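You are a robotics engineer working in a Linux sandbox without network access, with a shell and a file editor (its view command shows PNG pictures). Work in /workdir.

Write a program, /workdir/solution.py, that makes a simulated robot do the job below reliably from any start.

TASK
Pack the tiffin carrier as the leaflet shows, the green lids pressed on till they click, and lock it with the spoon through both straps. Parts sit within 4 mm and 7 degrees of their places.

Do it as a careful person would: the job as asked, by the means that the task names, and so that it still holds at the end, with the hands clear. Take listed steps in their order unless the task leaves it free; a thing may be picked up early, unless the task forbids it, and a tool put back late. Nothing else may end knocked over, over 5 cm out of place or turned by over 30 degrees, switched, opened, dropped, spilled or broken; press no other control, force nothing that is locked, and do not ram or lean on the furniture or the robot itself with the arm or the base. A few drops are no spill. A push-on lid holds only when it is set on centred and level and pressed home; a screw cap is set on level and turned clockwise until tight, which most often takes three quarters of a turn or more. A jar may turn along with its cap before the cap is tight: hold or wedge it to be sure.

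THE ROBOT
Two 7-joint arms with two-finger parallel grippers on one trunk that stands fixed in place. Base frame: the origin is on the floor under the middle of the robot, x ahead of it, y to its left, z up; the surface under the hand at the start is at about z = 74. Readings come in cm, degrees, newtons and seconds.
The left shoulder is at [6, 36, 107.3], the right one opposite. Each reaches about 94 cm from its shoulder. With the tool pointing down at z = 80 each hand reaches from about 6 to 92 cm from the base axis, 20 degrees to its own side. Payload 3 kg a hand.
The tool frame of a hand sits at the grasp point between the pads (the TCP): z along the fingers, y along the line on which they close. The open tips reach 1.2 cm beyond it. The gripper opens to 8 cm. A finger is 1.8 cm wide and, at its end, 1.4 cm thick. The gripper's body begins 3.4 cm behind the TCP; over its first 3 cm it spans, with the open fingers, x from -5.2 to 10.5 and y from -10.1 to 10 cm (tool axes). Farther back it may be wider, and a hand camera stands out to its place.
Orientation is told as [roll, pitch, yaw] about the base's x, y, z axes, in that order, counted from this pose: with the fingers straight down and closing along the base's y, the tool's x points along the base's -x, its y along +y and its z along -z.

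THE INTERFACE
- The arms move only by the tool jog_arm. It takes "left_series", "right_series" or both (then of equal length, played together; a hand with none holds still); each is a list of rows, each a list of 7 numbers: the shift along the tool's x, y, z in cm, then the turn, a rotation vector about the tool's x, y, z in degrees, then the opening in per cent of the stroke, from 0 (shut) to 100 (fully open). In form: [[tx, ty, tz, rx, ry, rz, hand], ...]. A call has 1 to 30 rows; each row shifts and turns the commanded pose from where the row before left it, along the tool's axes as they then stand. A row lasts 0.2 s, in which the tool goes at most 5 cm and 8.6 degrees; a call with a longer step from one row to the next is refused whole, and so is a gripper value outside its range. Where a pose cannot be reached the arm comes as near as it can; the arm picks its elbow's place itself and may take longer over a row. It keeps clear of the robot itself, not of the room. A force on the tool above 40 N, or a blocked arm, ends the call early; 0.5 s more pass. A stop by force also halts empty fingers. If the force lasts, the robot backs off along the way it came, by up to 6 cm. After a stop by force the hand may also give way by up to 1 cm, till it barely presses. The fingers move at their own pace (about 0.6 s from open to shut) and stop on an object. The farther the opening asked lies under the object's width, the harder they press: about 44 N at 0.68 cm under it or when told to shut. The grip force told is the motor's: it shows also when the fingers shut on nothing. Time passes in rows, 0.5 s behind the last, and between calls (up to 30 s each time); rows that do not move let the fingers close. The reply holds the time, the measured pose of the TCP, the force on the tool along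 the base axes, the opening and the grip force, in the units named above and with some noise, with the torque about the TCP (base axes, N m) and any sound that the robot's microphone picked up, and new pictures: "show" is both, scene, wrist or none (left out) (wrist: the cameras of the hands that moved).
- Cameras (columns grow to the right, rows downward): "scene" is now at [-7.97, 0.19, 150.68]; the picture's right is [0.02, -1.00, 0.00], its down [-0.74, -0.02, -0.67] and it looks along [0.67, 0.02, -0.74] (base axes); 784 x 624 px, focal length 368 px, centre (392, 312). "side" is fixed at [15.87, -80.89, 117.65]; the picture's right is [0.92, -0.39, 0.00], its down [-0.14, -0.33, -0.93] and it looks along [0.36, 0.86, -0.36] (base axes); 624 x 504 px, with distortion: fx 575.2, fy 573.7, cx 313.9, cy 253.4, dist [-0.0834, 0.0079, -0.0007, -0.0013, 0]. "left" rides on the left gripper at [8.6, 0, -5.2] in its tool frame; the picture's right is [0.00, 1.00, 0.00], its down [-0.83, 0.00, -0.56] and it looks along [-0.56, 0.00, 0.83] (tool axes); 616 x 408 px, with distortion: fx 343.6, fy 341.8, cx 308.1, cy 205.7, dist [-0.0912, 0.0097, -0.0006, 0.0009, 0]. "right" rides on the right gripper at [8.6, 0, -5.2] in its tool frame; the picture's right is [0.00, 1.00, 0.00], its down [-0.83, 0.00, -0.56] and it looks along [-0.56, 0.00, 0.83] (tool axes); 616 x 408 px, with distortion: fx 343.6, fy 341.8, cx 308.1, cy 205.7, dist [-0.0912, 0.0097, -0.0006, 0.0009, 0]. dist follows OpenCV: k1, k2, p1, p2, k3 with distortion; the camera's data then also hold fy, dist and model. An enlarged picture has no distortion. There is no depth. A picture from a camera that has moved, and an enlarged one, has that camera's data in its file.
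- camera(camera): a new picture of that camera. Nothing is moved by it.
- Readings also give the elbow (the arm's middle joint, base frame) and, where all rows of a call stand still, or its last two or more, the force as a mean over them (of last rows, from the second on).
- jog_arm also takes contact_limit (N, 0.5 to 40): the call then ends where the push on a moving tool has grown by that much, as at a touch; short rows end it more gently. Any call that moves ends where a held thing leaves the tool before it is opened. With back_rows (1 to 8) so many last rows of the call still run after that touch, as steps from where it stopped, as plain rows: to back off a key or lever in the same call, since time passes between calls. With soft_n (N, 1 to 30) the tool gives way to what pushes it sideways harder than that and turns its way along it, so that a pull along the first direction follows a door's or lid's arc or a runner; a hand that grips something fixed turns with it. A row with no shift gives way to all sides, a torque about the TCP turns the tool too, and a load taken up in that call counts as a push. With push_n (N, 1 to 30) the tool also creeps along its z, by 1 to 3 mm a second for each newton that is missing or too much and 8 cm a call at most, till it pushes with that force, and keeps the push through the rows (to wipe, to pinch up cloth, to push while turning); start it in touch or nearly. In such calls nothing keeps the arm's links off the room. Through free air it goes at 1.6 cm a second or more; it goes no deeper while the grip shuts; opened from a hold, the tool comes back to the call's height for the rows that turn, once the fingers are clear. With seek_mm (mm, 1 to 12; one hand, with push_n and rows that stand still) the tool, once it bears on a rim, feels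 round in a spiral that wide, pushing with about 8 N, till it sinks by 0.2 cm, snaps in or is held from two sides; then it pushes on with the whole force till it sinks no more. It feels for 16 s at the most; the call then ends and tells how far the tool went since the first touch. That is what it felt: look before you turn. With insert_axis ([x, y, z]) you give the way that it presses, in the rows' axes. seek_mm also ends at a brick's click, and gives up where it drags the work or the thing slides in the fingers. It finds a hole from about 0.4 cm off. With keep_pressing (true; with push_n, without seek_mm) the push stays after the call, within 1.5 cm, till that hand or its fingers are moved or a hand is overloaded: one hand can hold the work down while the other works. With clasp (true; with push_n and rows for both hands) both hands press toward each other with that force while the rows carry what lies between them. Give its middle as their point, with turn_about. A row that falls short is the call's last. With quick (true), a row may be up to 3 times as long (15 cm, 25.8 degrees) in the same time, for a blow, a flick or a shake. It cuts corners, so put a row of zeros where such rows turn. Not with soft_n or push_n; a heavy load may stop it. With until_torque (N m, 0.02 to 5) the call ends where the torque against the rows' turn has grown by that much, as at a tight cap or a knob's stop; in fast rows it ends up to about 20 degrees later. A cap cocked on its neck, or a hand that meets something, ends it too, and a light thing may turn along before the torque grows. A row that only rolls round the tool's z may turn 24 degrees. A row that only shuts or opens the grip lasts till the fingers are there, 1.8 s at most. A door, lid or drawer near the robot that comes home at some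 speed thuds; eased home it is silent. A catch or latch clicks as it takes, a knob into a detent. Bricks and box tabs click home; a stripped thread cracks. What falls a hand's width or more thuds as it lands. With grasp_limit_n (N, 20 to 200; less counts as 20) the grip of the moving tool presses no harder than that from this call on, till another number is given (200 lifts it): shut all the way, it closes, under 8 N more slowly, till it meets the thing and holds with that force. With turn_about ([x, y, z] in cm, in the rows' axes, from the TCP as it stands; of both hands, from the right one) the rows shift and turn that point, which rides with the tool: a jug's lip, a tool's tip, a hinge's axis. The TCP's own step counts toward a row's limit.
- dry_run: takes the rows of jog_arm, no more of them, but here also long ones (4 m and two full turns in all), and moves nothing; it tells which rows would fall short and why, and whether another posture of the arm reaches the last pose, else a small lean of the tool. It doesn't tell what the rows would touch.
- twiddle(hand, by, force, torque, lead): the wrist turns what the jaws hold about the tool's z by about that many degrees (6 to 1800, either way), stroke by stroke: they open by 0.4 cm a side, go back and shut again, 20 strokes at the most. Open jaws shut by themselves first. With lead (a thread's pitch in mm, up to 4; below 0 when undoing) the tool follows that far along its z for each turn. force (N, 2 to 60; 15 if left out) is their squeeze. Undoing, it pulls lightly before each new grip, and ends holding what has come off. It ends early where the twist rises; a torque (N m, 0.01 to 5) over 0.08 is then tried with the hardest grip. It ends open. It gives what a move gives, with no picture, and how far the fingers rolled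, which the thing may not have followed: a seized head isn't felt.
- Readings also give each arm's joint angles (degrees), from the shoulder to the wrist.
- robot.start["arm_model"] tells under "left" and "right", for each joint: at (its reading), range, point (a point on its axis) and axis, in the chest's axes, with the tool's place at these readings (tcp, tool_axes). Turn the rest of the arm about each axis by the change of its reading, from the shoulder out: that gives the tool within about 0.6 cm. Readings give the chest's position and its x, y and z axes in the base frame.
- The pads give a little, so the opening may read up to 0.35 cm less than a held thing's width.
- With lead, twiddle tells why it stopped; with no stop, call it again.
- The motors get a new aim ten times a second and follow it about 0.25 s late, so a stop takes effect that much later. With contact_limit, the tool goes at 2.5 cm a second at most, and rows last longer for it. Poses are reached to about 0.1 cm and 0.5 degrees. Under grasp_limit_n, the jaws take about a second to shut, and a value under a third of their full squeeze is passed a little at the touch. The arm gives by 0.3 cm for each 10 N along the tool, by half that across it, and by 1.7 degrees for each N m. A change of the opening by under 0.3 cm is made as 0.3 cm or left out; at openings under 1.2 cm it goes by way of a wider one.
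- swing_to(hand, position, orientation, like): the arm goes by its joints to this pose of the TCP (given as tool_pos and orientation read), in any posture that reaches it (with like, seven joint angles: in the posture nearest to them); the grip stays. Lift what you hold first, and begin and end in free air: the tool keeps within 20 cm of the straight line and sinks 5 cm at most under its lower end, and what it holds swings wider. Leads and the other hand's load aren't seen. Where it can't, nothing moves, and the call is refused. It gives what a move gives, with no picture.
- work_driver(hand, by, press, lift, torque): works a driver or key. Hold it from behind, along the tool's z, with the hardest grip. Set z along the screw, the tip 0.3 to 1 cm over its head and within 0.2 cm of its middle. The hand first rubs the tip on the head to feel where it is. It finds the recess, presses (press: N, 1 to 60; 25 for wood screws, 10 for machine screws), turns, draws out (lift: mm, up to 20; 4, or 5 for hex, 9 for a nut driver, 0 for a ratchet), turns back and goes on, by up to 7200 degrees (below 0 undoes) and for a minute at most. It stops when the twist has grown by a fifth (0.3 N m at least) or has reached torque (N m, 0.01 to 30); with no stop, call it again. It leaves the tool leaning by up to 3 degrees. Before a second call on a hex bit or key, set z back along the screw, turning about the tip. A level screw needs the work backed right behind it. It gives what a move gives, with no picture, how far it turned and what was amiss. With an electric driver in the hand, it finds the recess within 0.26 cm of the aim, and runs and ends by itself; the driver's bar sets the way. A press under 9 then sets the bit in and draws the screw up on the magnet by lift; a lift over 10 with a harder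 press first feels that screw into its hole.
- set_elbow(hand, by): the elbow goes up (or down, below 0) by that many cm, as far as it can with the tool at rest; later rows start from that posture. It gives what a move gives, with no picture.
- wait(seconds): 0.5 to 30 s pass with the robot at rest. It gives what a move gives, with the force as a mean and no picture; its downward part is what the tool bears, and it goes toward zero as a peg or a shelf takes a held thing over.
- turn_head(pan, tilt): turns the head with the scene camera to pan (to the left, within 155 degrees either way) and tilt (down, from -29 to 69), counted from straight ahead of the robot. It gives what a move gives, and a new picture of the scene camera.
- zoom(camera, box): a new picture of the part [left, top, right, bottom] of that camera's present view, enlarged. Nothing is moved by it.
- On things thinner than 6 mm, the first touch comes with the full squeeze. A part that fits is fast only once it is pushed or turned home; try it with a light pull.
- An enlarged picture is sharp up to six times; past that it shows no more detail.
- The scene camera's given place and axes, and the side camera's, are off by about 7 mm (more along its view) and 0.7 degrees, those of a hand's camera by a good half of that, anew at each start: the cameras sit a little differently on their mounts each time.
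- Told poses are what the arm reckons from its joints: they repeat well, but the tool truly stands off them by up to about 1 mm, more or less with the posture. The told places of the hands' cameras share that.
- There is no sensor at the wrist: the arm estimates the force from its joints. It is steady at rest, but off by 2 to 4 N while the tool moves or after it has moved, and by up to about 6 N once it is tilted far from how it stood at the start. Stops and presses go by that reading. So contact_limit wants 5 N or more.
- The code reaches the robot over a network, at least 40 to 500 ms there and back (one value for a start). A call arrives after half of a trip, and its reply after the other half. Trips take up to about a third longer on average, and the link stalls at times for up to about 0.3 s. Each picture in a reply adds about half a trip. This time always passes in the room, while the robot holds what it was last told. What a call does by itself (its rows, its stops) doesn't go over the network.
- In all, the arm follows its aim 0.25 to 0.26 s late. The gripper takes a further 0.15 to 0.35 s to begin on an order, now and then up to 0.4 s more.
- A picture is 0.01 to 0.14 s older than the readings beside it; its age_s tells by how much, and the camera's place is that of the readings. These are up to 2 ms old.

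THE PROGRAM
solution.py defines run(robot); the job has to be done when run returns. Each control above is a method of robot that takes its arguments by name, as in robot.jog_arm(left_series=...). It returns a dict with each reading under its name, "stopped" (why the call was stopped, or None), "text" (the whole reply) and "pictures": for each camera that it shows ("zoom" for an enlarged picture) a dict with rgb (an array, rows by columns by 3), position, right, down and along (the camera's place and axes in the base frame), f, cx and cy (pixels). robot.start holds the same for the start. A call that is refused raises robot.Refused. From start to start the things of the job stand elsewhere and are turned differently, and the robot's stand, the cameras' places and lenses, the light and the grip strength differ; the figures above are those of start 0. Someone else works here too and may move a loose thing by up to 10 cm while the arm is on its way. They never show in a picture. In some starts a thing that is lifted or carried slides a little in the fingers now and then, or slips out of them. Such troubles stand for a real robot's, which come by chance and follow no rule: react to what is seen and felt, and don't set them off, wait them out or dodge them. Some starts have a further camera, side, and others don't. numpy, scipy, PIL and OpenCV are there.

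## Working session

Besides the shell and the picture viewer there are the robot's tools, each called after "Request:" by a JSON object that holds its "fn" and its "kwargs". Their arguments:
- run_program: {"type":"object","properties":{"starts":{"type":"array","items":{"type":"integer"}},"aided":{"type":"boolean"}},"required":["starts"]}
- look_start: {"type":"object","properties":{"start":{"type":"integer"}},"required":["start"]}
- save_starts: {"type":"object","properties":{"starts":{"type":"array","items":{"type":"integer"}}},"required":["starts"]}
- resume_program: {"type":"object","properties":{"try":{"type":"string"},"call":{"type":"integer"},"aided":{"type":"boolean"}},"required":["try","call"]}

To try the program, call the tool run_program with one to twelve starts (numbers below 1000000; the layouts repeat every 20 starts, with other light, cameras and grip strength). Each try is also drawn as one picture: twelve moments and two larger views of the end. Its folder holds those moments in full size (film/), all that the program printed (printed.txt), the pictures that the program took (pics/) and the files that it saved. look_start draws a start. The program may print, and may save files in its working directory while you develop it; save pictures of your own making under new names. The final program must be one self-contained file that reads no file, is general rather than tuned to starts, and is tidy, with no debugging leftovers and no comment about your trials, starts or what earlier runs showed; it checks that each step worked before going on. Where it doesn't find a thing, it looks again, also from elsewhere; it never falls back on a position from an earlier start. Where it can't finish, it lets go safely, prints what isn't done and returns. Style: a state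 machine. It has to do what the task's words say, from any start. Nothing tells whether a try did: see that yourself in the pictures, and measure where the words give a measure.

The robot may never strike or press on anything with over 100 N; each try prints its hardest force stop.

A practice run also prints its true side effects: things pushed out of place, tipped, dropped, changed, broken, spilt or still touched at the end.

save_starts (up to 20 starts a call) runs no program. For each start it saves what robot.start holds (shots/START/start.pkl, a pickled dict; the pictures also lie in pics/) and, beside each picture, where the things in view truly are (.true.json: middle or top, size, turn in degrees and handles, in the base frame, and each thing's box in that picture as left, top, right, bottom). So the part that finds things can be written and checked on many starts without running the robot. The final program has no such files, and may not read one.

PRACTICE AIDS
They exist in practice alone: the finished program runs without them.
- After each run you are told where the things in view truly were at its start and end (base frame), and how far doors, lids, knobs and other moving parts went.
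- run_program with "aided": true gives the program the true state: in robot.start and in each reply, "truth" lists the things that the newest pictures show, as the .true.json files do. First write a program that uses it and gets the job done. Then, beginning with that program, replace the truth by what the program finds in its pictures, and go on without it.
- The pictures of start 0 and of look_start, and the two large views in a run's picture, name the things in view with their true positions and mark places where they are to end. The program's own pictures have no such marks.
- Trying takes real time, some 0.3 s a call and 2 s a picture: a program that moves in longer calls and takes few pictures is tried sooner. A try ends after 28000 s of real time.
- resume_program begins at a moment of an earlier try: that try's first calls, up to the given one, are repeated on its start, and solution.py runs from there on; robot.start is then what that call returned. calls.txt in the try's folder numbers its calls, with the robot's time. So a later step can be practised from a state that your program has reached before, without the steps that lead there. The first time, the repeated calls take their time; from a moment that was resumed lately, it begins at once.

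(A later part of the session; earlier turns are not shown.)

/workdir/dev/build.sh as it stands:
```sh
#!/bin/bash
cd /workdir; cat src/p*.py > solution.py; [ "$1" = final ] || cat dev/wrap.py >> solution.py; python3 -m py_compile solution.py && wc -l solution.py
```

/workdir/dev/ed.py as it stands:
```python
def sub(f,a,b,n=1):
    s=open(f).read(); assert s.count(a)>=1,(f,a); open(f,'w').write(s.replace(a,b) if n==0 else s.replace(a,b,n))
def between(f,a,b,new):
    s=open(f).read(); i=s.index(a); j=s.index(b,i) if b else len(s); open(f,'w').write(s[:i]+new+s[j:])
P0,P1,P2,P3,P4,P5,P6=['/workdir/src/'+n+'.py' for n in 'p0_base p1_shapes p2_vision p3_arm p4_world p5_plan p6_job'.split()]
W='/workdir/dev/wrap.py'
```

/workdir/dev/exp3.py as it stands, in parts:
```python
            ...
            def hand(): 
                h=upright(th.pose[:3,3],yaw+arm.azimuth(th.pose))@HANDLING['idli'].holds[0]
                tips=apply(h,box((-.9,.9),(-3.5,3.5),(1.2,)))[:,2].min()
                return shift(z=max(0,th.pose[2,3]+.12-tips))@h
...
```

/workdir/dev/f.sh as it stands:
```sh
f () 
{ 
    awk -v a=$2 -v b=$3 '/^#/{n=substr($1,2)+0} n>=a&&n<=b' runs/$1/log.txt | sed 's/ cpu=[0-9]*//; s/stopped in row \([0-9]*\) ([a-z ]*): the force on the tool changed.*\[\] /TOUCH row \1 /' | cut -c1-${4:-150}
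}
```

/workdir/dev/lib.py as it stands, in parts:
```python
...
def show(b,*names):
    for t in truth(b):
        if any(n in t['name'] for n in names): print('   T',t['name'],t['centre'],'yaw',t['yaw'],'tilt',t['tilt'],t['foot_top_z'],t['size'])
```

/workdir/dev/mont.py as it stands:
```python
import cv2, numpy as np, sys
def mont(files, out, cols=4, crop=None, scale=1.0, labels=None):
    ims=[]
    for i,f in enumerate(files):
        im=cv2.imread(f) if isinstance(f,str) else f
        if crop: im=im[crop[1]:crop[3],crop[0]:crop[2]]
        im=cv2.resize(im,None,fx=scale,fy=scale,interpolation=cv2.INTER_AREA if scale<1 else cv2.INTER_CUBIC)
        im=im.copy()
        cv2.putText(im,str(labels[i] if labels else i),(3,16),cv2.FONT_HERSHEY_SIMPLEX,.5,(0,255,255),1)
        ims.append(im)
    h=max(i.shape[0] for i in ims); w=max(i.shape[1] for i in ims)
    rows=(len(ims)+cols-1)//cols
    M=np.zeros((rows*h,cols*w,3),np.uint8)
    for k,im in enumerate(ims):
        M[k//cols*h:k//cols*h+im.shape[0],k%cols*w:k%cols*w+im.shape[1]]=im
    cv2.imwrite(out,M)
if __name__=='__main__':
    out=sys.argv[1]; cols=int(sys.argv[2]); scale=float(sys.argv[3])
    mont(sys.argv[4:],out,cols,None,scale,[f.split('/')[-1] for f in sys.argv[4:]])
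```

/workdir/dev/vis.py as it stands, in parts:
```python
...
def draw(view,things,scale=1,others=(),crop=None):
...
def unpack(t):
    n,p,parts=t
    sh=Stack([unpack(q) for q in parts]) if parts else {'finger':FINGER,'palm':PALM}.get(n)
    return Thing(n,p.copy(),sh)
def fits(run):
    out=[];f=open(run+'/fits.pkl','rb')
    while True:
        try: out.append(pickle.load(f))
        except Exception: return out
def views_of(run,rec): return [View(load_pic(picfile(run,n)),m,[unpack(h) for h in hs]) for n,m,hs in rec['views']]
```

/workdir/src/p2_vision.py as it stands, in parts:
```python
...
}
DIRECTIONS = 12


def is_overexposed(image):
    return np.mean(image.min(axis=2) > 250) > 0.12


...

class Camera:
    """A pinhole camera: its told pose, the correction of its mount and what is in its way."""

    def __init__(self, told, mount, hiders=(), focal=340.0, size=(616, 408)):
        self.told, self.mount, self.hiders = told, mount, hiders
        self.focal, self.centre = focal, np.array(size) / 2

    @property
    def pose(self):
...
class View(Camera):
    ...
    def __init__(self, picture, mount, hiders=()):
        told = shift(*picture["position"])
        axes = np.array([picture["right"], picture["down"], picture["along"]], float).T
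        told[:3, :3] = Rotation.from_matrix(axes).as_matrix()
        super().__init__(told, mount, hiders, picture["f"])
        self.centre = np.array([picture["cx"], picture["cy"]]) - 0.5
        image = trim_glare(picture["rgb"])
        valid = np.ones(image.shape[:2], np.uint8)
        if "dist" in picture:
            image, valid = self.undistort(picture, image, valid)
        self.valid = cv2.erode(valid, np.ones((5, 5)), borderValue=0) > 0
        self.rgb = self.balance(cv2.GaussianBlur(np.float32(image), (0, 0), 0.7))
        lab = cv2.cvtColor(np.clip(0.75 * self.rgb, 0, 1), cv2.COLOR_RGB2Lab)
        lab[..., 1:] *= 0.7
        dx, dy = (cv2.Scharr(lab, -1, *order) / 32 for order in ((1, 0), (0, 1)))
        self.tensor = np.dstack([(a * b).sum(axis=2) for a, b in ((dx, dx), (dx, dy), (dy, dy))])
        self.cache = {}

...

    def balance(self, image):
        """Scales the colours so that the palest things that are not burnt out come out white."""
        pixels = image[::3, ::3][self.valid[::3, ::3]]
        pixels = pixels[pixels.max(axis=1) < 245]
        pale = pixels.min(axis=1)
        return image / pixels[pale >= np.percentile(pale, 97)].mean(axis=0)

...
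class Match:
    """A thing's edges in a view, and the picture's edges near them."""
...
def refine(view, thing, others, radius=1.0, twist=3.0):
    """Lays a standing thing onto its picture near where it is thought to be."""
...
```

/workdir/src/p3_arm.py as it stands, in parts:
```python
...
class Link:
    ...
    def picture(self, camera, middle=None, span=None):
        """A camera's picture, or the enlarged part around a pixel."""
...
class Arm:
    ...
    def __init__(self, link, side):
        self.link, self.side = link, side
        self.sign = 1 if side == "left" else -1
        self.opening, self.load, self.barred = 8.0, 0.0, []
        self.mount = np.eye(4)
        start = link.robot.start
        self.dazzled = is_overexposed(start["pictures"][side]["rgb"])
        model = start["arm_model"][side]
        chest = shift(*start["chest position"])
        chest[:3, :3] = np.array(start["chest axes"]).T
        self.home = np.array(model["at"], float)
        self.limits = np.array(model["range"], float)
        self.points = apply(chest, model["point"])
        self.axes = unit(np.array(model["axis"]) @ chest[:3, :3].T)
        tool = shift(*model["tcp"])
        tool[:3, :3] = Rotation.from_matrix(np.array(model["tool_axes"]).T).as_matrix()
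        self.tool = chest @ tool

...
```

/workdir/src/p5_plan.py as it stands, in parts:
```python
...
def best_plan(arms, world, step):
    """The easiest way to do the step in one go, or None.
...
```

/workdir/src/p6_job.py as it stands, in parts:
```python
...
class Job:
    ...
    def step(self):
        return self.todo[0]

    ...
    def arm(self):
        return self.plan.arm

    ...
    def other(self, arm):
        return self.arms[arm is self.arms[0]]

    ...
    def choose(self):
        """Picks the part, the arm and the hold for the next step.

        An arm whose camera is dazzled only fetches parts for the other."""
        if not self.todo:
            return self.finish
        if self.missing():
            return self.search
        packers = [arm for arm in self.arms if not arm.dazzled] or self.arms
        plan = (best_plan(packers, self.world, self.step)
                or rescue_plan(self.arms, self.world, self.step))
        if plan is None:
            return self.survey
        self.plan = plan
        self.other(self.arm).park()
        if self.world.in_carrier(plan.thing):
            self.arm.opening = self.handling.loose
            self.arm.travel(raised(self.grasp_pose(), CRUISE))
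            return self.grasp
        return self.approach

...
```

```bash
cd /workdir && source dev/f.sh; f 052_start172 160 290 170 | grep -v "feel -\?0.0\|grip"; echo ......; f 052_start172 700 790 170 | grep -v "feel\|grip"
```

```text
#163 t=315 LOWER empty tin
#166 t=326 RELEASE empty tin
#169 t=333 INSPECT empty tin
   loc p36l carrier L0.52 q0.52 n538 d [-0.04,0.01,-0.01] 0.1  
   loc p37l carrier L0.57 q0.57 n456 d [0.0,-0.02,0.01] 0.0  
   free ['p36l', 'p37l'] empty tin L0.72 d [-0.06,0.02,0.02] [0.1,-0.2,0.1] 
#174 t=338 CHOOSE chutney pot
   plan left cost 6.9  lean 14 [50.4,-32.2,74.4] yaw 135 place [2.48,0.02,5.6] 165
#174 t=338 APPROACH chutney pot
   loc p38l chutney pot L0.82 q0.82 n77 d [-0.14,-0.03,0.0] -0.0  
   loc p38l chutney pot L0.76 q0.76 n76 d [-0.13,-0.0,0.0] -0.0  
   loc p38l green lid L0.70 q0.70 n53 d [-0.06,0.01,-0.0] 0.0  
   loc p38l green lid L0.76 q0.76 n47 d [-0.16,0.04,-0.0] -0.0  
   loc p38l carrier L0.61 q0.61 n764 d [0.01,-0.01,0.01] -0.0  
   loc p38l spoon L0.88 q0.88 n236 d [0.02,0.27,0.0] -0.0  
   loc p38l idli L0.75 q0.75 n45 d [-0.17,-0.05,0.0] 0.0  
   loc p39l chutney pot L0.86 q0.86 n159 d [-0.01,-0.0,0.02] -0.0  
#180 t=351 GRASP chutney pot
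#184 t=359 LIFT chutney pot
#185 t=362 CARRY chutney pot
     #187 jog_arm  ['far as the arm can: row 15 (row 15: the arm is stretched; short by 0.3 cm and 3.0 degrees)'] F [-0.5, 0.9, 0.8] [53.46, -22.64, 102.99]
     #188 jog_arm  ['s far as the arm can: row 2 (row 2: the arm is stretched; short by 0.6 cm and 8.0 degrees)'] F [-0.5, 1.5, 0.7] [53.58, -21.87, 102.84]
   travel miss 25.78 [60.0,-7.0,103.0] [58.0,62.0,-15.0,27.0,4.0,102.0,-56.0]
   free ['p40l'] chutney pot L0.46 d [-0.0,-0.1,0.03] [-0.4,-0.9,-0.0] 
   loc p40l carrier L0.70 q0.70 n535 d [-0.05,0.02,-0.02] -0.0  
#189 t=369 ALIGN chutney pot
     #190 jog_arm  ['s far as the arm can: row 2 (row 2: the arm is stretched; short by 0.3 cm and 8.0 degrees)'] F [-0.3, 1.3, 1.5] [53.47, -21.29, 102.84]
#190 t=371 BACK_OFF chutney pot
#191 t=372 CARRY chutney pot
     #192 jog_arm  ['s far as the arm can: row 1 (row 1: the arm is stretched; short by 0.5 cm and 6.0 degrees)'] F [-0.6, 1.7, 1.1] [53.52, -21.12, 102.95]
   travel miss 26.82 [65.0,-12.0,103.0] [56.0,63.0,-15.0,25.0,5.0,104.0,-47.0]
   free ['p41l'] chutney pot L0.48 d [-0.0,0.0,-0.01] [-0.2,-1.0,-0.0] 
   loc p41l carrier L0.65 q0.65 n535 d [-0.01,-0.01,0.0] -0.0  
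#193 t=373 SET_ASIDE chutney pot
#200 t=394 CHOOSE chutney pot
   plan left cost 7.6  lean 14 [50.2,-32.2,74.4] yaw 135 place [2.48,0.02,5.6] -165
#200 t=394 APPROACH chutney pot
   loc p42l chutney pot L0.78 q0.78 n77 d [0.06,0.14,-0.02] -0.0  
   loc p42l chutney pot L0.69 q0.69 n76 d [0.02,-0.01,-0.0] -0.0  
   loc p42l green lid L0.70 q0.70 n53 d [0.01,0.01,-0.0] 0.0  
   loc p42l green lid L0.76 q0.76 n47 d [0.03,0.01,-0.0] -0.0  
   loc p42l carrier L0.62 q0.62 n760 d [0.04,-0.01,0.01] 0.1  
   loc p42l spoon L0.88 q0.88 n236 d [0.01,-0.04,-0.0] 0.0  
   loc p42l idli L0.75 q0.75 n45 d [0.03,0.01,-0.0] -0.0  
   loc p43l chutney pot L0.86 q0.86 n159 d [-0.01,0.04,0.01] -0.0  
#205 t=400 GRASP chutney pot
#213 t=417 CHOOSE chutney pot
#213 t=417 SEARCH chutney pot
   fallen ['p44r', 'p45r'] chutney pot [0.62,0.62,0.61] [53.1,-32.9,74.3] tilt 0 
#221 t=430 CHOOSE chutney pot
   plan left cost 8.6  lean 14 [50.3,-24.7,74.4] yaw 60 place [2.48,0.02,5.6] -165
#223 t=436 APPROACH chutney pot
   loc p46l chutney pot L0.82 q0.82 n78 d [0.01,0.02,-0.0] -0.0  
   loc p46l green lid L0.70 q0.70 n52 d [-0.02,-0.02,0.0] -0.0  
   loc p46l green lid L0.68 q0.68 n51 d [-0.02,0.02,0.0] 0.0  
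   loc p46l carrier L0.58 q0.58 n839 d [-0.04,0.01,0.0] -0.0  
   loc p46l chutney pot L0.77 q0.77 n75 d [-0.07,0.06,0.06] -0.0  
   loc p47l chutney pot L0.82 q0.82 n157 d [-0.01,-0.03,0.01] 0.0  
#228 t=446 GRASP chutney pot
#233 t=455 LIFT chutney pot
#234 t=458 CARRY chutney pot
   free ['p48l'] chutney pot L0.44 d [-0.0,0.03,0.02] [0.1,-1.7,-0.0] 
   loc p48l carrier L0.65 q0.65 n966 d [-0.04,0.01,-0.02] 0.1  
#238 t=470 ALIGN chutney pot
   free ['p49l'] chutney pot L0.48 d [0.0,-0.02,-0.04] [-0.2,-1.2,-0.0] 
   loc p49l carrier L0.58 q0.58 n926 d [-0.01,0.01,0.01] 0.1  
#242 t=475 LOWER chutney pot
   loc p50l carrier L0.55 q0.55 n779 d [0.01,-0.03,-0.0] 0.1  
#247 t=488 RELEASE chutney pot
#250 t=495 INSPECT chutney pot
   loc p51l carrier L0.64 q0.64 n1029 d [0.06,-0.06,-0.01] -0.5  
   loc p52l carrier L0.60 q0.60 n994 d [-0.02,0.0,-0.0] 0.0  
   free ['p51l', 'p52l'] chutney pot L0.71 d [0.07,0.07,0.07] [-0.6,-0.8,0.0] 
#255 t=501 CHOOSE chutney pot
   plan left cost 8.0  lean 14 [53.1,-32.9,74.4] yaw 150 place [-2.62,0.01,5.6] 15
#255 t=501 APPROACH chutney pot
   loc p53l chutney pot L0.82 q0.82 n77 d [0.01,-0.05,-0.0] -0.0  
   loc p53l green lid L0.74 q0.74 n53 d [0.0,0.01,-0.0] 0.0  
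   loc p53l green lid L0.77 q0.77 n47 d [0.03,-0.03,0.0] -0.0  
   loc p53l carrier L0.59 q0.59 n808 d [0.1,0.04,0.02] 0.3  
   loc p53l handle L0.83 q0.85 n130 d [0.03,-0.06,-0.0] -0.0  
   loc p53l spoon L0.87 q0.87 n226 d [-0.02,-0.0,0.0] -0.0  
   loc p53l idli L0.76 q0.76 n44 d [0.0,-0.01,0.0] -0.0  
   loc p53l idli L0.72 q0.72 n44 d [-0.13,-0.1,0.0] 0.0  
   loc p54l chutney pot L0.82 q0.82 n158 d [-0.02,-0.02,0.01] -0.0  
#261 t=512 GRASP chutney pot
#267 t=522 LIFT chutney pot
     #268 jog_arm stopped in row 5 (left hand): the held thing left the tool; the commanded pose is now the  [] F [-1.9, 3.0, -0.5] [52.54, -32.7, 79.68]
#268 t=524 RECOVER chutney pot
#270 t=529 CHOOSE chutney pot
#270 t=529 SEARCH chutney pot
   fallen ['p55r', 'p56r'] chutney pot [0.63,0.63,0.63] [53.1,-33.0,74.4] tilt 0 
#278 t=542 CHOOSE chutney pot
   plan left cost 8.1  lean 14 [53.1,-33.0,74.4] yaw 150 place [-2.62,0.01,5.6] 15
#280 t=548 APPROACH chutney pot
   loc p57l chutney pot L0.84 q0.84 n75 d [-0.11,0.03,-0.02] -0.0  
   loc p57l green lid L0.77 q0.77 n47 d [-0.02,-0.07,0.0] -0.0  
   loc p57l green lid L0.70 q0.70 n53 d [-0.04,-0.07,-0.0] -0.0  
   loc p57l carrier L0.59 q0.59 n933 d [-0.0,-0.04,-0.0] 0.0  
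   loc p57l handle L0.80 q0.80 n80 d [0.04,-0.04,0.0] 0.0  
   loc p57l spoon L0.86 q0.86 n220 d [-0.02,0.04,-0.0] -0.0  
   loc p57l idli L0.74 q0.74 n42 d [-0.04,-0.02,0.0] 0.0  
   loc p57l idli L0.72 q0.72 n45 d [-0.03,0.01,-0.0] 0.0  
   loc p58l chutney pot L0.86 q0.86 n159 d [-0.0,0.0,0.01] -0.0  
#286 t=559 GRASP chutney pot
#290 t=567 LIFT chutney pot
......
#703 t=1366 CHOOSE handle
   plan right cost 0.0 RESCUE lean 0 [65.8,-28.9,74.4] yaw 90 place [0.0,0.0,16.8] 0
#704 t=1370 APPROACH handle
   loc p116r handle L0.13 q0.74 n180 d [-0.06,0.17,-0.0] -0.2  NOT FOUND
   find p116r handle [0.23,0.22,0.05,0.04]
   loc p116r carrier L0.43 q0.43 n501 d [0.39,0.36,0.01] 0.1  
   loc p117r handle L0.14 q0.73 n367 d [-0.07,0.07,-0.01] -0.1  NOT FOUND
#710 t=1381 CHOOSE handle
#710 t=1381 SEARCH handle
   fallen ['p118r', 'p119r'] handle [0.28,0.27,0.2] False
   find p118r handle [0.22,0.19,0.18,0.14]
   find p121S handle [65.8,-28.9]  [0.66,0.66,0.32,0.31]
#724 t=1405 CHOOSE handle
   plan right cost 0.0 RESCUE lean 0 [65.8,-28.9,74.4] yaw 90 place [0.0,0.0,16.8] 0
#724 t=1405 APPROACH handle
   loc p124r handle L0.14 q0.74 n179 d [-0.03,0.08,-0.0] -0.2  NOT FOUND
   find p124r handle [0.23,0.14,0.11,0.08]
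   loc p124r carrier L0.43 q0.43 n501 d [-0.02,0.01,-0.0] -0.1  
   loc p125r handle L0.13 q0.75 n368 d [-0.0,-0.02,-0.01] -0.1  NOT FOUND
#729 t=1416 CHOOSE handle
#729 t=1416 SEARCH handle
   fallen ['p126r', 'p127r'] handle [0.29,0.27,0.2] False
   find p126r handle [0.21,0.19,0.19,0.19]
   find p129S handle [0.67,0.67,0.35,0.32]
   fallen ['p132r', 'p133r'] handle [0.24,0.24,0.21] False
   find p132r handle [0.11,0.11,0.07,0.04]
   fallen ['p134r', 'p135r'] handle [0.24,0.13] False
   find p134r handle []
   fallen ['p136r', 'p137r'] handle [0.3,0.28,0.27] False
   find p136r handle [0.27,0.25,0.25,0.2]
   fallen ['p138r', 'p139r'] handle [0.34,0.23,0.22] False
   find p138r handle [0.26,0.25,0.19,0.18]
   fallen ['p140l', 'p141l'] handle [0.33,0.31,0.28] False
   find p140l handle [0.35,0.34,0.21,0.19]
   fallen ['p142l', 'p143l'] handle [0.61,0.59,0.53] False
   find p142l handle [0.49,0.46,0.34,0.33]
   fallen ['p144l', 'p145l'] handle [0.38,0.38,0.35] False
   find p144l handle [0.22,0.2,0.18,0.13]
   fallen ['p146l', 'p147l'] handle [0.6,0.59,0.59] False
   find p146l handle [84.4,14.4]  [0.53,0.35,0.2,0.2]
```

```bash
cd /workdir && source dev/f.sh; f 052_start172 193 213 220 | grep -v "loc "; sed -n '186,214p' runs/052_start172/calls.txt | cut -c1-200
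```

```text
#193 t=373 SET_ASIDE chutney pot
   feel 0.04 miss 0.08 F [-0.8, 0.9, -1.1]
   grip 5.4 5.43 0.0 F [-0.9, 0.9, -0.7]
#200 t=394 CHOOSE chutney pot
   plan left cost 7.6  lean 14 [50.2,-32.2,74.4] yaw 135 place [2.48,0.02,5.6] -165
#200 t=394 APPROACH chutney pot
#205 t=400 GRASP chutney pot
   feel -0.02 miss 0.05 F [-1.3, 1.6, -1.5]
   grip 3.6 3.62 0.1 F [-1.3, 1.6, -1.5]
   grip 5.4 5.43 0.1 F [-1.3, 1.5, -1.6]
#213 t=417 CHOOSE chutney pot
#213 t=417 SEARCH chutney pot
   fallen ['p44r', 'p45r'] chutney pot [0.62,0.62,0.61] [53.1,-32.9,74.3] tilt 0 
186 364.2 s jog_arm
187 368.0 s jog_arm
188 369.1 s jog_arm
189 369.2 s camera
190 370.8 s jog_arm
191 372.1 s jog_arm
192 373.1 s jog_arm
193 373.3 s camera
194 378.4 s jog_arm
195 381.2 s jog_arm
196 384.5 s jog_arm
197 386.7 s jog_arm
198 388.4 s jog_arm
199 390.1 s jog_arm
200 393.6 s jog_arm
201 395.6 s swing_to
202 395.8 s camera
203 397.8 s swing_to
204 400.5 s jog_arm
205 400.6 s camera
206 402.6 s jog_arm
207 403.9 s jog_arm
208 405.1 s jog_arm
209 407.2 s jog_arm
210 409.2 s jog_arm
211 410.9 s jog_arm
212 412.6 s jog_arm
213 417.2 s jog_arm
214 421.2 s swing_to
```

```bash
cd /workdir && grep -h "travel miss" runs/0{39,42,48,50,51,52}_*/log.txt | awk '$3>1' | wc -l; grep "travel miss" runs/0{39,42,48,50,51,52}_*/log.txt | awk '$4>1' | cut -c6-130 | head -20; grep -c "far as the arm" runs/0{39,42,48}_*/log.txt | grep -v ":0" | tr '\n' ' '; grep -h "force on the tool\|40 N" runs/052_start172/log.txt | grep -v "changed by" | head -3 | cut -c1-250
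```

```text
2
052_start172/log.txt:   travel miss 25.78 [60.0,-7.0,103.0] [58.0,62.0,-15.0,27.0,4.0,102.0,-56.0]
052_start172/log.txt:   travel miss 26.82 [65.0,-12.0,103.0] [56.0,63.0,-15.0,25.0,5.0,104.0,-47.0]
runs/042_start162/log.txt:1      #392 jog_arm stopped in row 10 (right hand): the force on the tool passed its limit at 40 N (the readin ['heard: snap'] F [1.2, 0.4, 7.5] [55.46, -12.94, 84.15]
```

```bash
cd /workdir && PYTHONPATH=dev python3 - <<'E'
from ed import *
between(P2,'def is_overexposed','class Camera:','''def glare(image):
    """The share of a picture that is burnt out."""
    return np.mean(image.min(axis=2) > 250)


def trim_glare(image):
    """Takes a pixel off all round what is burnt out, which looks larger than it is."""
    near = cv2.dilate(np.uint8(image.min(axis=2) > 250), np.ones((7, 7)))
    return np.where(near[..., None], cv2.erode(image, np.ones((3, 3))), image)


''')
sub(P2,'DIRECTIONS = 12\n','DIRECTIONS = 12\nOVEREXPOSED = 0.12\n')
sub(P2,'''        image = trim_glare(picture["rgb"])
''','''        burnt = glare(picture["rgb"])
        image = trim_glare(picture["rgb"]) if burnt > OVEREXPOSED else picture["rgb"]
''')
sub(P2,'''        self.rgb = self.balance(cv2.GaussianBlur(np.float32(image), (0, 0), 0.7))
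''','''        image = cv2.GaussianBlur(np.float32(image), (0, 0), 0.7)
        self.rgb = image / (255 * float(1 + 2.5 * burnt) if burnt > OVEREXPOSED else self.white(image))
''')
sub(P2,'''    def balance(self, image):
        """Scales the colours so that the palest things that are not burnt out come out white."""
''','''    def white(self, image):
        """The colour of the palest things that are not burnt out."""
''')
sub(P2,'return image / pixels[pale','return pixels[pale')
sub(P2,'''        self.rgb = image / (255 * float(1 + 2.5 * burnt) if burnt > OVEREXPOSED else self.white(image))
''','''        self.rgb = image / (255 * (1 + 2.5 * burnt) if burnt > OVEREXPOSED else self.white(image))
''')
sub(P2,'return np.mean(image.min(axis=2) > 250)','return float(np.mean(image.min(axis=2) > 250))')
sub(P3,'is_overexposed(start["pictures"][side]["rgb"])','glare(start["pictures"][side]["rgb"]) > OVEREXPOSED')
E
cat > /tmp/o.py <<'E'
import sys; sys.path.insert(0,'/workdir/dev')
from vis import *
run='/workdir/runs/052_start172'
for r in fits(run):
    if r['tag']=='loc' and r['views'][0][0][-1]=='r' and int(r['views'][0][0][1:-1])<126:
        v=views_of(run,r)[0]; t=unpack(r['thing']); m=refine(v,t,[unpack(o) for o in r['others']])
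        print(r['views'][0][0],t.name,'%.2f>%.2f'%(r['score'],m.likeness),end=' | ')
E
python3 /tmp/o.py
```

```text
p23r inner plate 0.87>0.85 | p23r green lid 0.69>0.66 | p23r idli 0.76>0.74 | p23r idli 0.74>0.72 | p24r inner plate 0.79>0.86 | p64r green lid 0.72>0.69 | p64r green lid 0.74>0.70 | p64r carrier 0.50>0.43 | p64r handle 0.11>0.44 | p65r green lid 0.83>0.85 | p75r green lid 0.73>0.71 | p75r carrier 0.50>0.46 | p75r handle 0.13>0.66 | p76r green lid 0.80>0.81 | p92r idli 0.71>0.69 | p92r spoon 0.85>0.83 | p92r idli 0.65>0.63 | p93r idli 0.77>0.77 | p101r idli 0.76>0.75 | p101r spoon 0.86>0.83 | p102r idli 0.46>0.78 | p116r handle 0.13>0.63 | p116r carrier 0.43>0.37 | p117r handle 0.14>0.64 | p124r handle 0.14>0.67 | p124r carrier 0.43>0.37 | p125r handle 0.13>0.65 | 
```

```bash
cd /workdir && dev/build.sh
```

```text
2272 solution.py
```

Request:
{"fn": "run_program", "kwargs": {"starts": [172]}}

```text
start 172: the program ran to its end; ended at 2269 s after 1113 calls; force stops 2, the hardest at 40 N; side effects: none; picture: runs/053_start172/film.png
truly, at the start (base frame, cm): tiffin carrier frame middle [54.8, -10.1, 83.3], turned 99.0 degrees; rice tin middle [44.3, 9.4, 77.0], turned -95.0 degrees; small inner plate middle [64.0, -44.5, 75.2], turned -90.0 degrees; empty tiffin tin middle [45.8, 25.8, 77.0], turned -95.0 degrees; empty tiffin tin middle [59.9, 8.1, 77.0], turned -95.0 degrees; tiffin lid middle [63.6, 26.3, 75.6], turned 141.0 degrees; tiffin handle middle [65.8, -28.9, 77.3], turned -90.0 degrees; long locking spoon middle [43.3, -35.8, 75.7], turned -90.0 degrees; chutney pot middle [50.3, -24.7, 75.7], turned -90.0 degrees; small white idli middle [51.8, -39.7, 75.5], turned -90.0 degrees; chutney pot middle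 [50.3, -32.2, 75.7], turned -90.0 degrees; small white idli middle [51.8, -47.2, 75.5], turned -90.0 degrees; green pot lid middle [58.1, -24.7, 74.9], turned -90.0 degrees; green pot lid middle [58.1, -32.2, 74.9], turned -90.0 degrees; lunch tray middle [54.8, -35.7, 74.9], turned -90.0 degrees; tin tray middle [52.8, 16.9, 74.7], turned -95.0 degrees
truly, at the end (base frame, cm): tiffin carrier frame middle [54.9, -10.0, 83.3], turned 99.0 degrees; rice tin middle [54.8, -10.1, 77.0], turned -81.0 degrees; small inner plate middle [54.8, -10.2, 78.0], turned -29.0 degrees; empty tiffin tin middle [54.9, -10.0, 86.2], turned -81.0 degrees; empty tiffin tin middle [54.9, -10.1, 81.6], turned -81.0 degrees; tiffin lid middle [55.0, -10.0, 89.4], turned 30.0 degrees; tiffin handle middle [54.9, -10.1, 93.7], turned 98.0 degrees; long locking spoon middle [55.1, 16.5, 74.8], turned 73.0 degrees; chutney pot middle [54.5, -7.7, 80.9], turned -65.0 degrees; small white idli middle [55.3, -12.4, 85.3], turned -96.0 degrees; chutney pot middle [55.3, -12.6, 80.9], turned -111.0 degrees; small white idli middle [54.6, -7.4, 85.3], turned 127.0 degrees; green pot lid middle [54.5, -7.7, 82.2], turned 70.0 degrees; green pot lid middle [55.3, -12.6, 82.2], turned -138.0 degrees; yellow t-shirt middle [60.4, 66.7, 76.8], its own corners (two of the hem, then the upper outer ends) [[58.1, 61.6, 74.1], [52.6, 71.8, 74.2], [52.2, 71.1, 74.2], [65.1, 64.3, 74.1]], the middle of its top edge [66.2, 71.5, 74.5], 19% lying open
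rescue; set_aside inner plate #93; A move was held up.
set_aside chutney pot #195; rescue; set_aside green lid #283; set_aside green lid #309; rescue; set_aside green lid #386; rescue; set_aside idli #504; rescue; set_aside idli #580; rescue; search handle #678; rescue; rescue; set_aside handle #703; The handle slipped out of the hand.
search handle #728; rescue; set_aside handle #748; rescue; set_aside spoon #805; set_aside spoon #853; The spoon slipped out of the hand.
search spoon #959; The spoon slipped out of the hand.
search spoon #981; give_up spoon #1111; Not done: spoon
t=2269 cpu=256 calls=1113
```

```bash
cd /workdir && source dev/f.sh; f 053_start172 805 1000 170 | grep -v "feel -\?0.0\|grip"
```

```text
#805 t=1609 SET_ASIDE spoon
   travel miss 0.10 [42.0,8.0,82.0] [-99.0,-31.0,157.0,133.0,36.0,-0.0,-3.0]
     #811 jog_arm TOUCH row 7 F [-0.8, -0.5, 3.1] [42.35, 7.8, 75.9]
     #812 jog_arm TOUCH row 3 F [-2.4, -0.2, 4.9] [42.37, 7.8, 75.91]
   feel 0.41 miss 0.41 F [-2.4, -0.2, 4.9]
#815 t=1634 CHOOSE spoon
   plan left cost 0.9  lean -9 [42.5,8.0,74.4] yaw 30 place [-9.7,0.0,16.78] 0
#816 t=1638 APPROACH spoon
   loc p136l spoon L0.86 q0.86 n203 d [-0.12,-0.15,-0.0] -0.3  
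   loc p136l carrier L0.55 q0.55 n795 d [-0.06,0.03,0.04] 0.1  
   loc p137l spoon L0.83 q0.83 n403 d [0.04,-0.0,-0.01] 0.2  
#822 t=1650 GRASP spoon
#828 t=1662 LIFT spoon
#829 t=1664 CARRY spoon
   loc p138l carrier L0.57 q0.57 n637 d [0.06,-0.0,-0.03] -0.1  
#832 t=1670 ALIGN spoon
#834 t=1676 AIM_SPOON spoon
   lookout [-2.0,-8.0,26.0]
   lookout [0.0,-33.0,12.0]
   loc p139R carrier L0.41 q0.41 n931 d [0.03,0.02,-0.05] -0.2  
   free ['p139R', 'p140R'] spoon L0.47 d [-0.1,-0.12,0.06] [0.2,-9.1,0.2]  tip [-8.71,-0.01,2.8]
#840 t=1693 CARRY spoon
   loc p141l carrier L0.58 q0.58 n619 d [0.08,0.12,0.05] 0.2  
#843 t=1698 ALIGN spoon
#845 t=1703 AIM_SPOON spoon
   lookout [-2.0,-8.0,26.0]
   lookout [-0.0,-33.0,12.0]
   loc p142R carrier L0.43 q0.43 n928 d [0.05,0.06,-0.05] -0.0  
   free ['p142R', 'p143R'] spoon L0.48 d [-0.1,-0.08,0.07] [0.1,-8.5,0.3]  tip [-8.75,0.07,2.57]
#853 t=1724 SET_ASIDE spoon
     #858 jog_arm TOUCH row 7 F [-0.9, 2.8, 0.2] [42.51, 7.78, 75.91]
#861 t=1745 CHOOSE spoon
   plan left cost 0.9  lean -9 [42.5,7.8,74.4] yaw 30 place [-9.7,0.0,16.78] 0
#861 t=1745 APPROACH spoon
   loc p144l spoon L0.85 q0.85 n215 d [-0.01,0.03,0.01] -3.0  
   loc p144l carrier L0.60 q0.60 n863 d [0.01,0.08,0.1] 0.5  
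   loc p145l spoon L0.83 q0.83 n403 d [0.06,-0.02,-0.01] 0.4  
#866 t=1752 GRASP spoon
#870 t=1761 LIFT spoon
#871 t=1763 CARRY spoon
   loc p146l carrier L0.57 q0.57 n637 d [0.08,-0.03,-0.05] -0.4  
#874 t=1770 ALIGN spoon
#876 t=1775 AIM_SPOON spoon
   lookout [-2.0,-8.0,26.0]
   lookout [0.0,-33.0,12.0]
   loc p147R carrier L0.42 q0.42 n922 d [0.06,0.09,-0.05] 0.0  
   free ['p147R', 'p148R'] spoon L0.48 d [-0.22,-0.15,0.13] [-0.2,2.3,0.2]  tip [-8.61,0.07,-0.45]
#884 t=1795 CARRY spoon
   loc p149l carrier L0.56 q0.56 n626 d [0.08,0.13,0.04] 0.3  
#887 t=1800 ALIGN spoon
#889 t=1805 AIM_SPOON spoon
   lookout [-2.0,-8.0,26.0]
   lookout [-0.0,-33.0,12.0]
   loc p150R carrier L0.44 q0.44 n927 d [0.08,0.03,-0.04] -0.1  
   free ['p150R', 'p151R'] spoon L0.50 d [-0.19,-0.15,0.16] [-0.0,2.4,0.4]  tip [-8.58,0.03,-0.51]
#894 t=1822 SET_ASIDE spoon
#902 t=1843 CHOOSE spoon
   plan left cost 0.8  lean -9 [42.6,7.8,74.4] yaw 27 place [-9.7,0.0,16.78] 0
#902 t=1843 APPROACH spoon
   loc p152l spoon L0.85 q0.85 n203 d [-0.04,0.06,0.01] -0.3  
   loc p152l carrier L0.56 q0.56 n784 d [-0.01,0.09,0.07] 0.4  
   loc p153l spoon L0.83 q0.83 n404 d [0.02,-0.02,-0.01] 0.4  
#907 t=1852 GRASP spoon
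#913 t=1863 LIFT spoon
#914 t=1865 CARRY spoon
   loc p154l carrier L0.58 q0.58 n612 d [0.07,-0.01,-0.03] -0.2  
#917 t=1872 ALIGN spoon
#919 t=1877 AIM_SPOON spoon
   lookout [-2.0,-8.0,26.0]
   lookout [0.0,-33.0,12.0]
   loc p155R carrier L0.43 q0.43 n921 d [0.05,0.02,-0.05] -0.1  
   free ['p155R', 'p156R'] spoon L0.48 d [-0.09,-0.15,0.15] [-0.3,-8.3,0.0]  tip [-8.76,0.01,2.76]
#927 t=1898 CARRY spoon
   loc p157l carrier L0.56 q0.56 n616 d [0.05,0.12,0.05] 0.2  
#930 t=1902 ALIGN spoon
#932 t=1907 AIM_SPOON spoon
   lookout [-2.0,-8.0,26.0]
   lookout [0.0,-33.0,12.0]
   loc p158R carrier L0.43 q0.43 n928 d [0.0,0.04,-0.04] -0.1  
   free ['p158R', 'p159R'] spoon L0.46 d [-0.08,-0.07,0.06] [0.1,-8.4,-0.1]  tip [-8.74,-0.03,2.68]
#937 t=1924 SET_ASIDE spoon
     #942 jog_arm TOUCH row 8 F [-0.5, 3.0, 1.1] [42.48, 7.77, 75.87]
#945 t=1945 CHOOSE spoon
   plan left cost 0.8  lean -9 [42.5,7.9,74.4] yaw 27 place [-9.7,0.0,16.78] 0
#945 t=1945 APPROACH spoon
   loc p160l spoon L0.85 q0.85 n203 d [0.08,-0.06,0.01] -0.4  
   loc p160l carrier L0.57 q0.57 n782 d [0.01,0.07,0.07] 0.5  
   loc p161l spoon L0.82 q0.82 n404 d [0.05,-0.0,-0.01] 0.3  
#950 t=1954 GRASP spoon
#956 t=1964 LIFT spoon
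     #957 jog_arm stopped in row 8 (left hand): the held thing left the tool; the commanded pose is now the  [] F [-0.4, 1.7, -1.5] [42.61, 7.87, 79.82]
#957 t=1966 RECOVER spoon
#959 t=1972 CHOOSE spoon
#959 t=1972 SEARCH spoon
   fallen ['p162l', 'p163l'] spoon [0.9,0.9,0.9] [42.3,7.5,74.1] tilt 0 
#966 t=1982 CHOOSE spoon
   plan left cost 1.0  lean -9 [42.3,7.5,74.1] yaw 27 place [-9.7,0.0,16.78] 0
#966 t=1982 APPROACH spoon
   loc p164l spoon L0.85 q0.85 n215 d [0.16,0.1,0.27] -0.7  
   loc p164l carrier L0.60 q0.60 n853 d [-0.02,0.0,0.0] 0.0  
   loc p165l spoon L0.83 q0.83 n404 d [0.05,-0.02,-0.0] 0.4  
#972 t=1999 GRASP spoon
#977 t=2008 LIFT spoon
#978 t=2010 CARRY spoon
     #979 jog_arm stopped in row 7 (left hand): the held thing left the tool; the commanded pose is now the  [] F [-0.9, 3.2, -1.2] [42.35, 7.59, 101.67]
#979 t=2013 RECOVER spoon
#981 t=2016 CHOOSE spoon
#981 t=2016 SEARCH spoon
   fallen ['p166l', 'p167l'] spoon [0.88,0.87,0.86] [58.6,24.1,73.9] tilt 0 
#988 t=2025 CHOOSE spoon
   plan left cost 0.4  lean -9 [58.6,24.1,73.9] yaw -129 place [-9.7,0.0,16.78] 0
#988 t=2025 APPROACH spoon
   loc p168l spoon L0.78 q0.78 n237 d [-0.37,-0.01,0.47] 0.0  
   loc p169l spoon L0.75 q0.75 n405 d [0.08,-0.02,-0.01] 0.0  
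#994 t=2038 GRASP spoon
```

```bash
cd /workdir && cat > /tmp/o.py <<'E'
import sys; sys.path.insert(0,'/workdir/dev')
from vis import *
run='/workdir/runs/053_start172'
ims=[]
for r in fits(run):
    if r['tag']=='free' and r['state']=='aim_spoon' and r['views'][0][0] in('p139R','p147R'):
        vs=views_of(run,r); t=unpack(r['thing']); c=unpack(r['others'][0])
        for v in vs:
            print(Match(v,c,[t],3).quality,Match(v,t,[c],3).quality,v.mount[:3,3].round(2)); v.rgb=v.rgb*2; ims.append(draw(v,[t,c],1))
cv2.imwrite('/tmp/show.png',np.vstack([np.hstack(ims[:2]),np.hstack(ims[2:4])]))
E
python3 /tmp/o.py
```

```text
0.41988904513618325 0.6684295914742078 [ 0.09 -0.1  -0.23]
0.2993616079960565 0.2677855722036627 [0.12 0.27 0.11]
0.42238216593698313 0.7055537677990493 [ 0.11 -0.1  -0.23]
0.28515896094433196 0.24983216673526928 [0.11 0.25 0.12]
```

View /tmp/show.png

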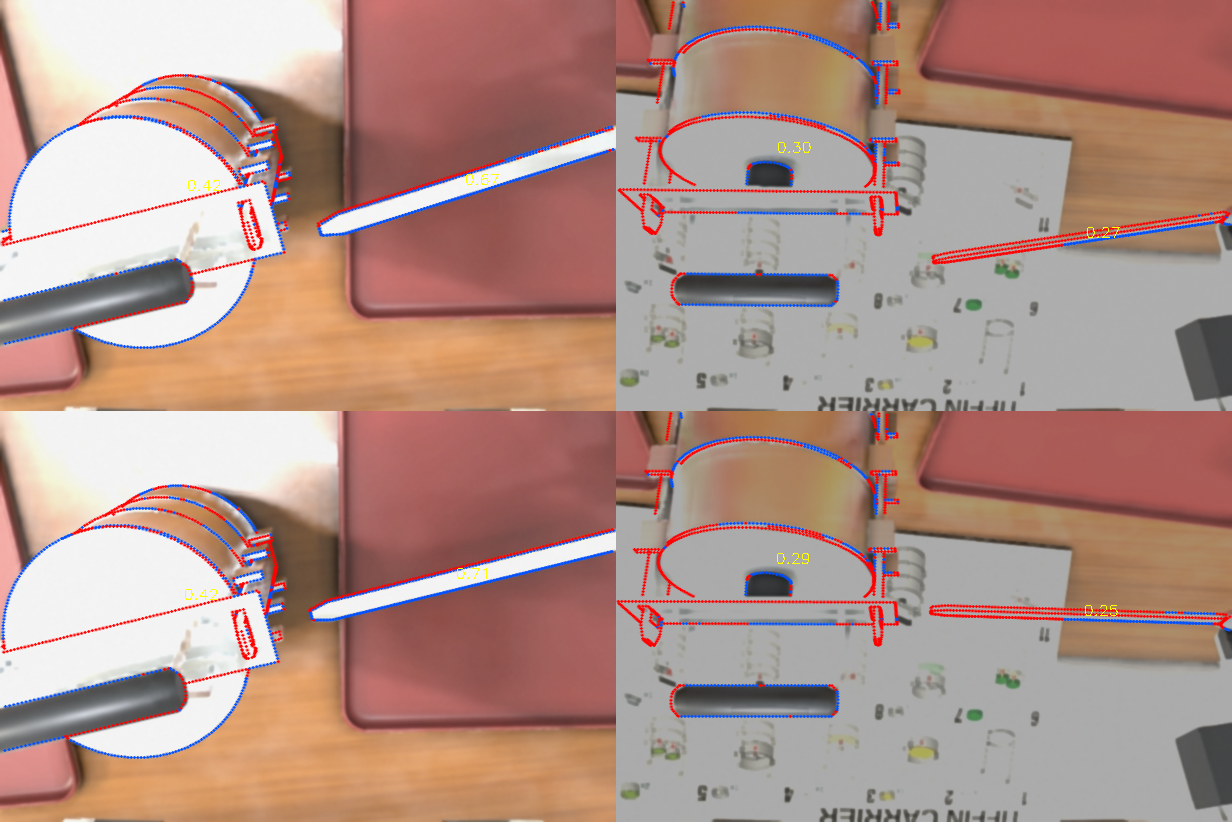

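```bash
cd /workdir && PYTHONPATH=dev python3 - <<'E'
from ed import *
sub(P6,'''        An arm whose camera is dazzled only fetches parts for the other."""
''','''        A dazzled camera cannot aim; the spoon is aimed by the camera of the other hand."""
''')
sub(P6,'''        packers = [arm for arm in self.arms if not arm.dazzled] or self.arms
        plan = (best_plan(packers, self.world, self.step)
''','''        aimers = self.arms[::-1] if self.step.name == "spoon" else self.arms
        packers = [arm for arm, aimer in zip(self.arms, aimers) if not aimer.dazzled]
        plan = (best_plan(packers or self.arms, self.world, self.step)
''')
E
dev/build.sh
```

```text
2273 solution.py
```

Request:
{"fn": "run_program", "kwargs": {"starts": [172]}}

```text
start 172: the program ran to its end; ended at 1437 s after 724 calls; force stops 0; side effects: none; picture: runs/054_start172/film.png
truly, at the start (base frame, cm): tiffin carrier frame middle [54.8, -10.1, 83.3], turned 99.0 degrees; rice tin middle [44.3, 9.4, 77.0], turned -95.0 degrees; small inner plate middle [64.0, -44.5, 75.2], turned -90.0 degrees; empty tiffin tin middle [45.8, 25.8, 77.0], turned -95.0 degrees; empty tiffin tin middle [59.9, 8.1, 77.0], turned -95.0 degrees; tiffin lid middle [63.6, 26.3, 75.6], turned 141.0 degrees; tiffin handle middle [65.8, -28.9, 77.3], turned -90.0 degrees; long locking spoon middle [43.3, -35.8, 75.7], turned -90.0 degrees; chutney pot middle [50.3, -24.7, 75.7], turned -90.0 degrees; small white idli middle [51.8, -39.7, 75.5], turned -90.0 degrees; chutney pot middle [50.3, -32.2, 75.7], turned -90.0 degrees; small white idli middle [51.8, -47.2, 75.5], turned -90.0 degrees; green pot lid middle [58.1, -24.7, 74.9], turned -90.0 degrees; green pot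 lid middle [58.1, -32.2, 74.9], turned -90.0 degrees; lunch tray middle [54.8, -35.7, 74.9], turned -90.0 degrees; tin tray middle [52.8, 16.9, 74.7], turned -95.0 degrees
truly, at the end (base frame, cm): tiffin carrier frame middle [54.8, -10.2, 83.3], turned 99.0 degrees; rice tin middle [54.8, -10.2, 77.0], turned -82.0 degrees; small inner plate middle [54.9, -10.2, 78.0], turned -36.0 degrees; empty tiffin tin middle [54.8, -10.2, 86.2], turned -81.0 degrees; empty tiffin tin middle [54.8, -10.2, 81.6], turned -82.0 degrees; tiffin lid middle [54.7, -10.2, 89.4], turned 14.0 degrees; tiffin handle middle [54.8, -10.2, 93.7], turned 98.0 degrees; long locking spoon middle [55.1, -12.2, 91.1], turned -82.0 degrees; chutney pot middle [54.5, -7.7, 80.9], turned 114.0 degrees; small white idli middle [55.2, -12.7, 85.3], turned -97.0 degrees; chutney pot middle [55.1, -12.6, 80.9], turned -142.0 degrees; small white idli middle [54.5, -7.7, 85.3], turned 98.0 degrees; green pot lid middle [54.5, -7.7, 82.2], turned 64.0 degrees; green pot lid middle [55.1, -12.6, 82.2], turned -141.0 degrees; yellow t-shirt middle [60.4, 66.7, 76.8], its own corners (two of the hem, then the upper outer ends) [[58.1, 61.6, 74.1], [52.6, 71.8, 74.2], [52.2, 71.1, 74.2], [65.1, 64.3, 74.1]], the middle of its top edge [66.2, 71.5, 74.5], 19% lying open
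rescue; set_aside inner plate #94; rescue; set_aside green lid #260; rescue; set_aside green lid #337; rescue; set_aside idli #451; rescue; set_aside idli #530; rescue; set_aside handle #630; The carrier is packed and locked.
t=1437 cpu=135 calls=724
```

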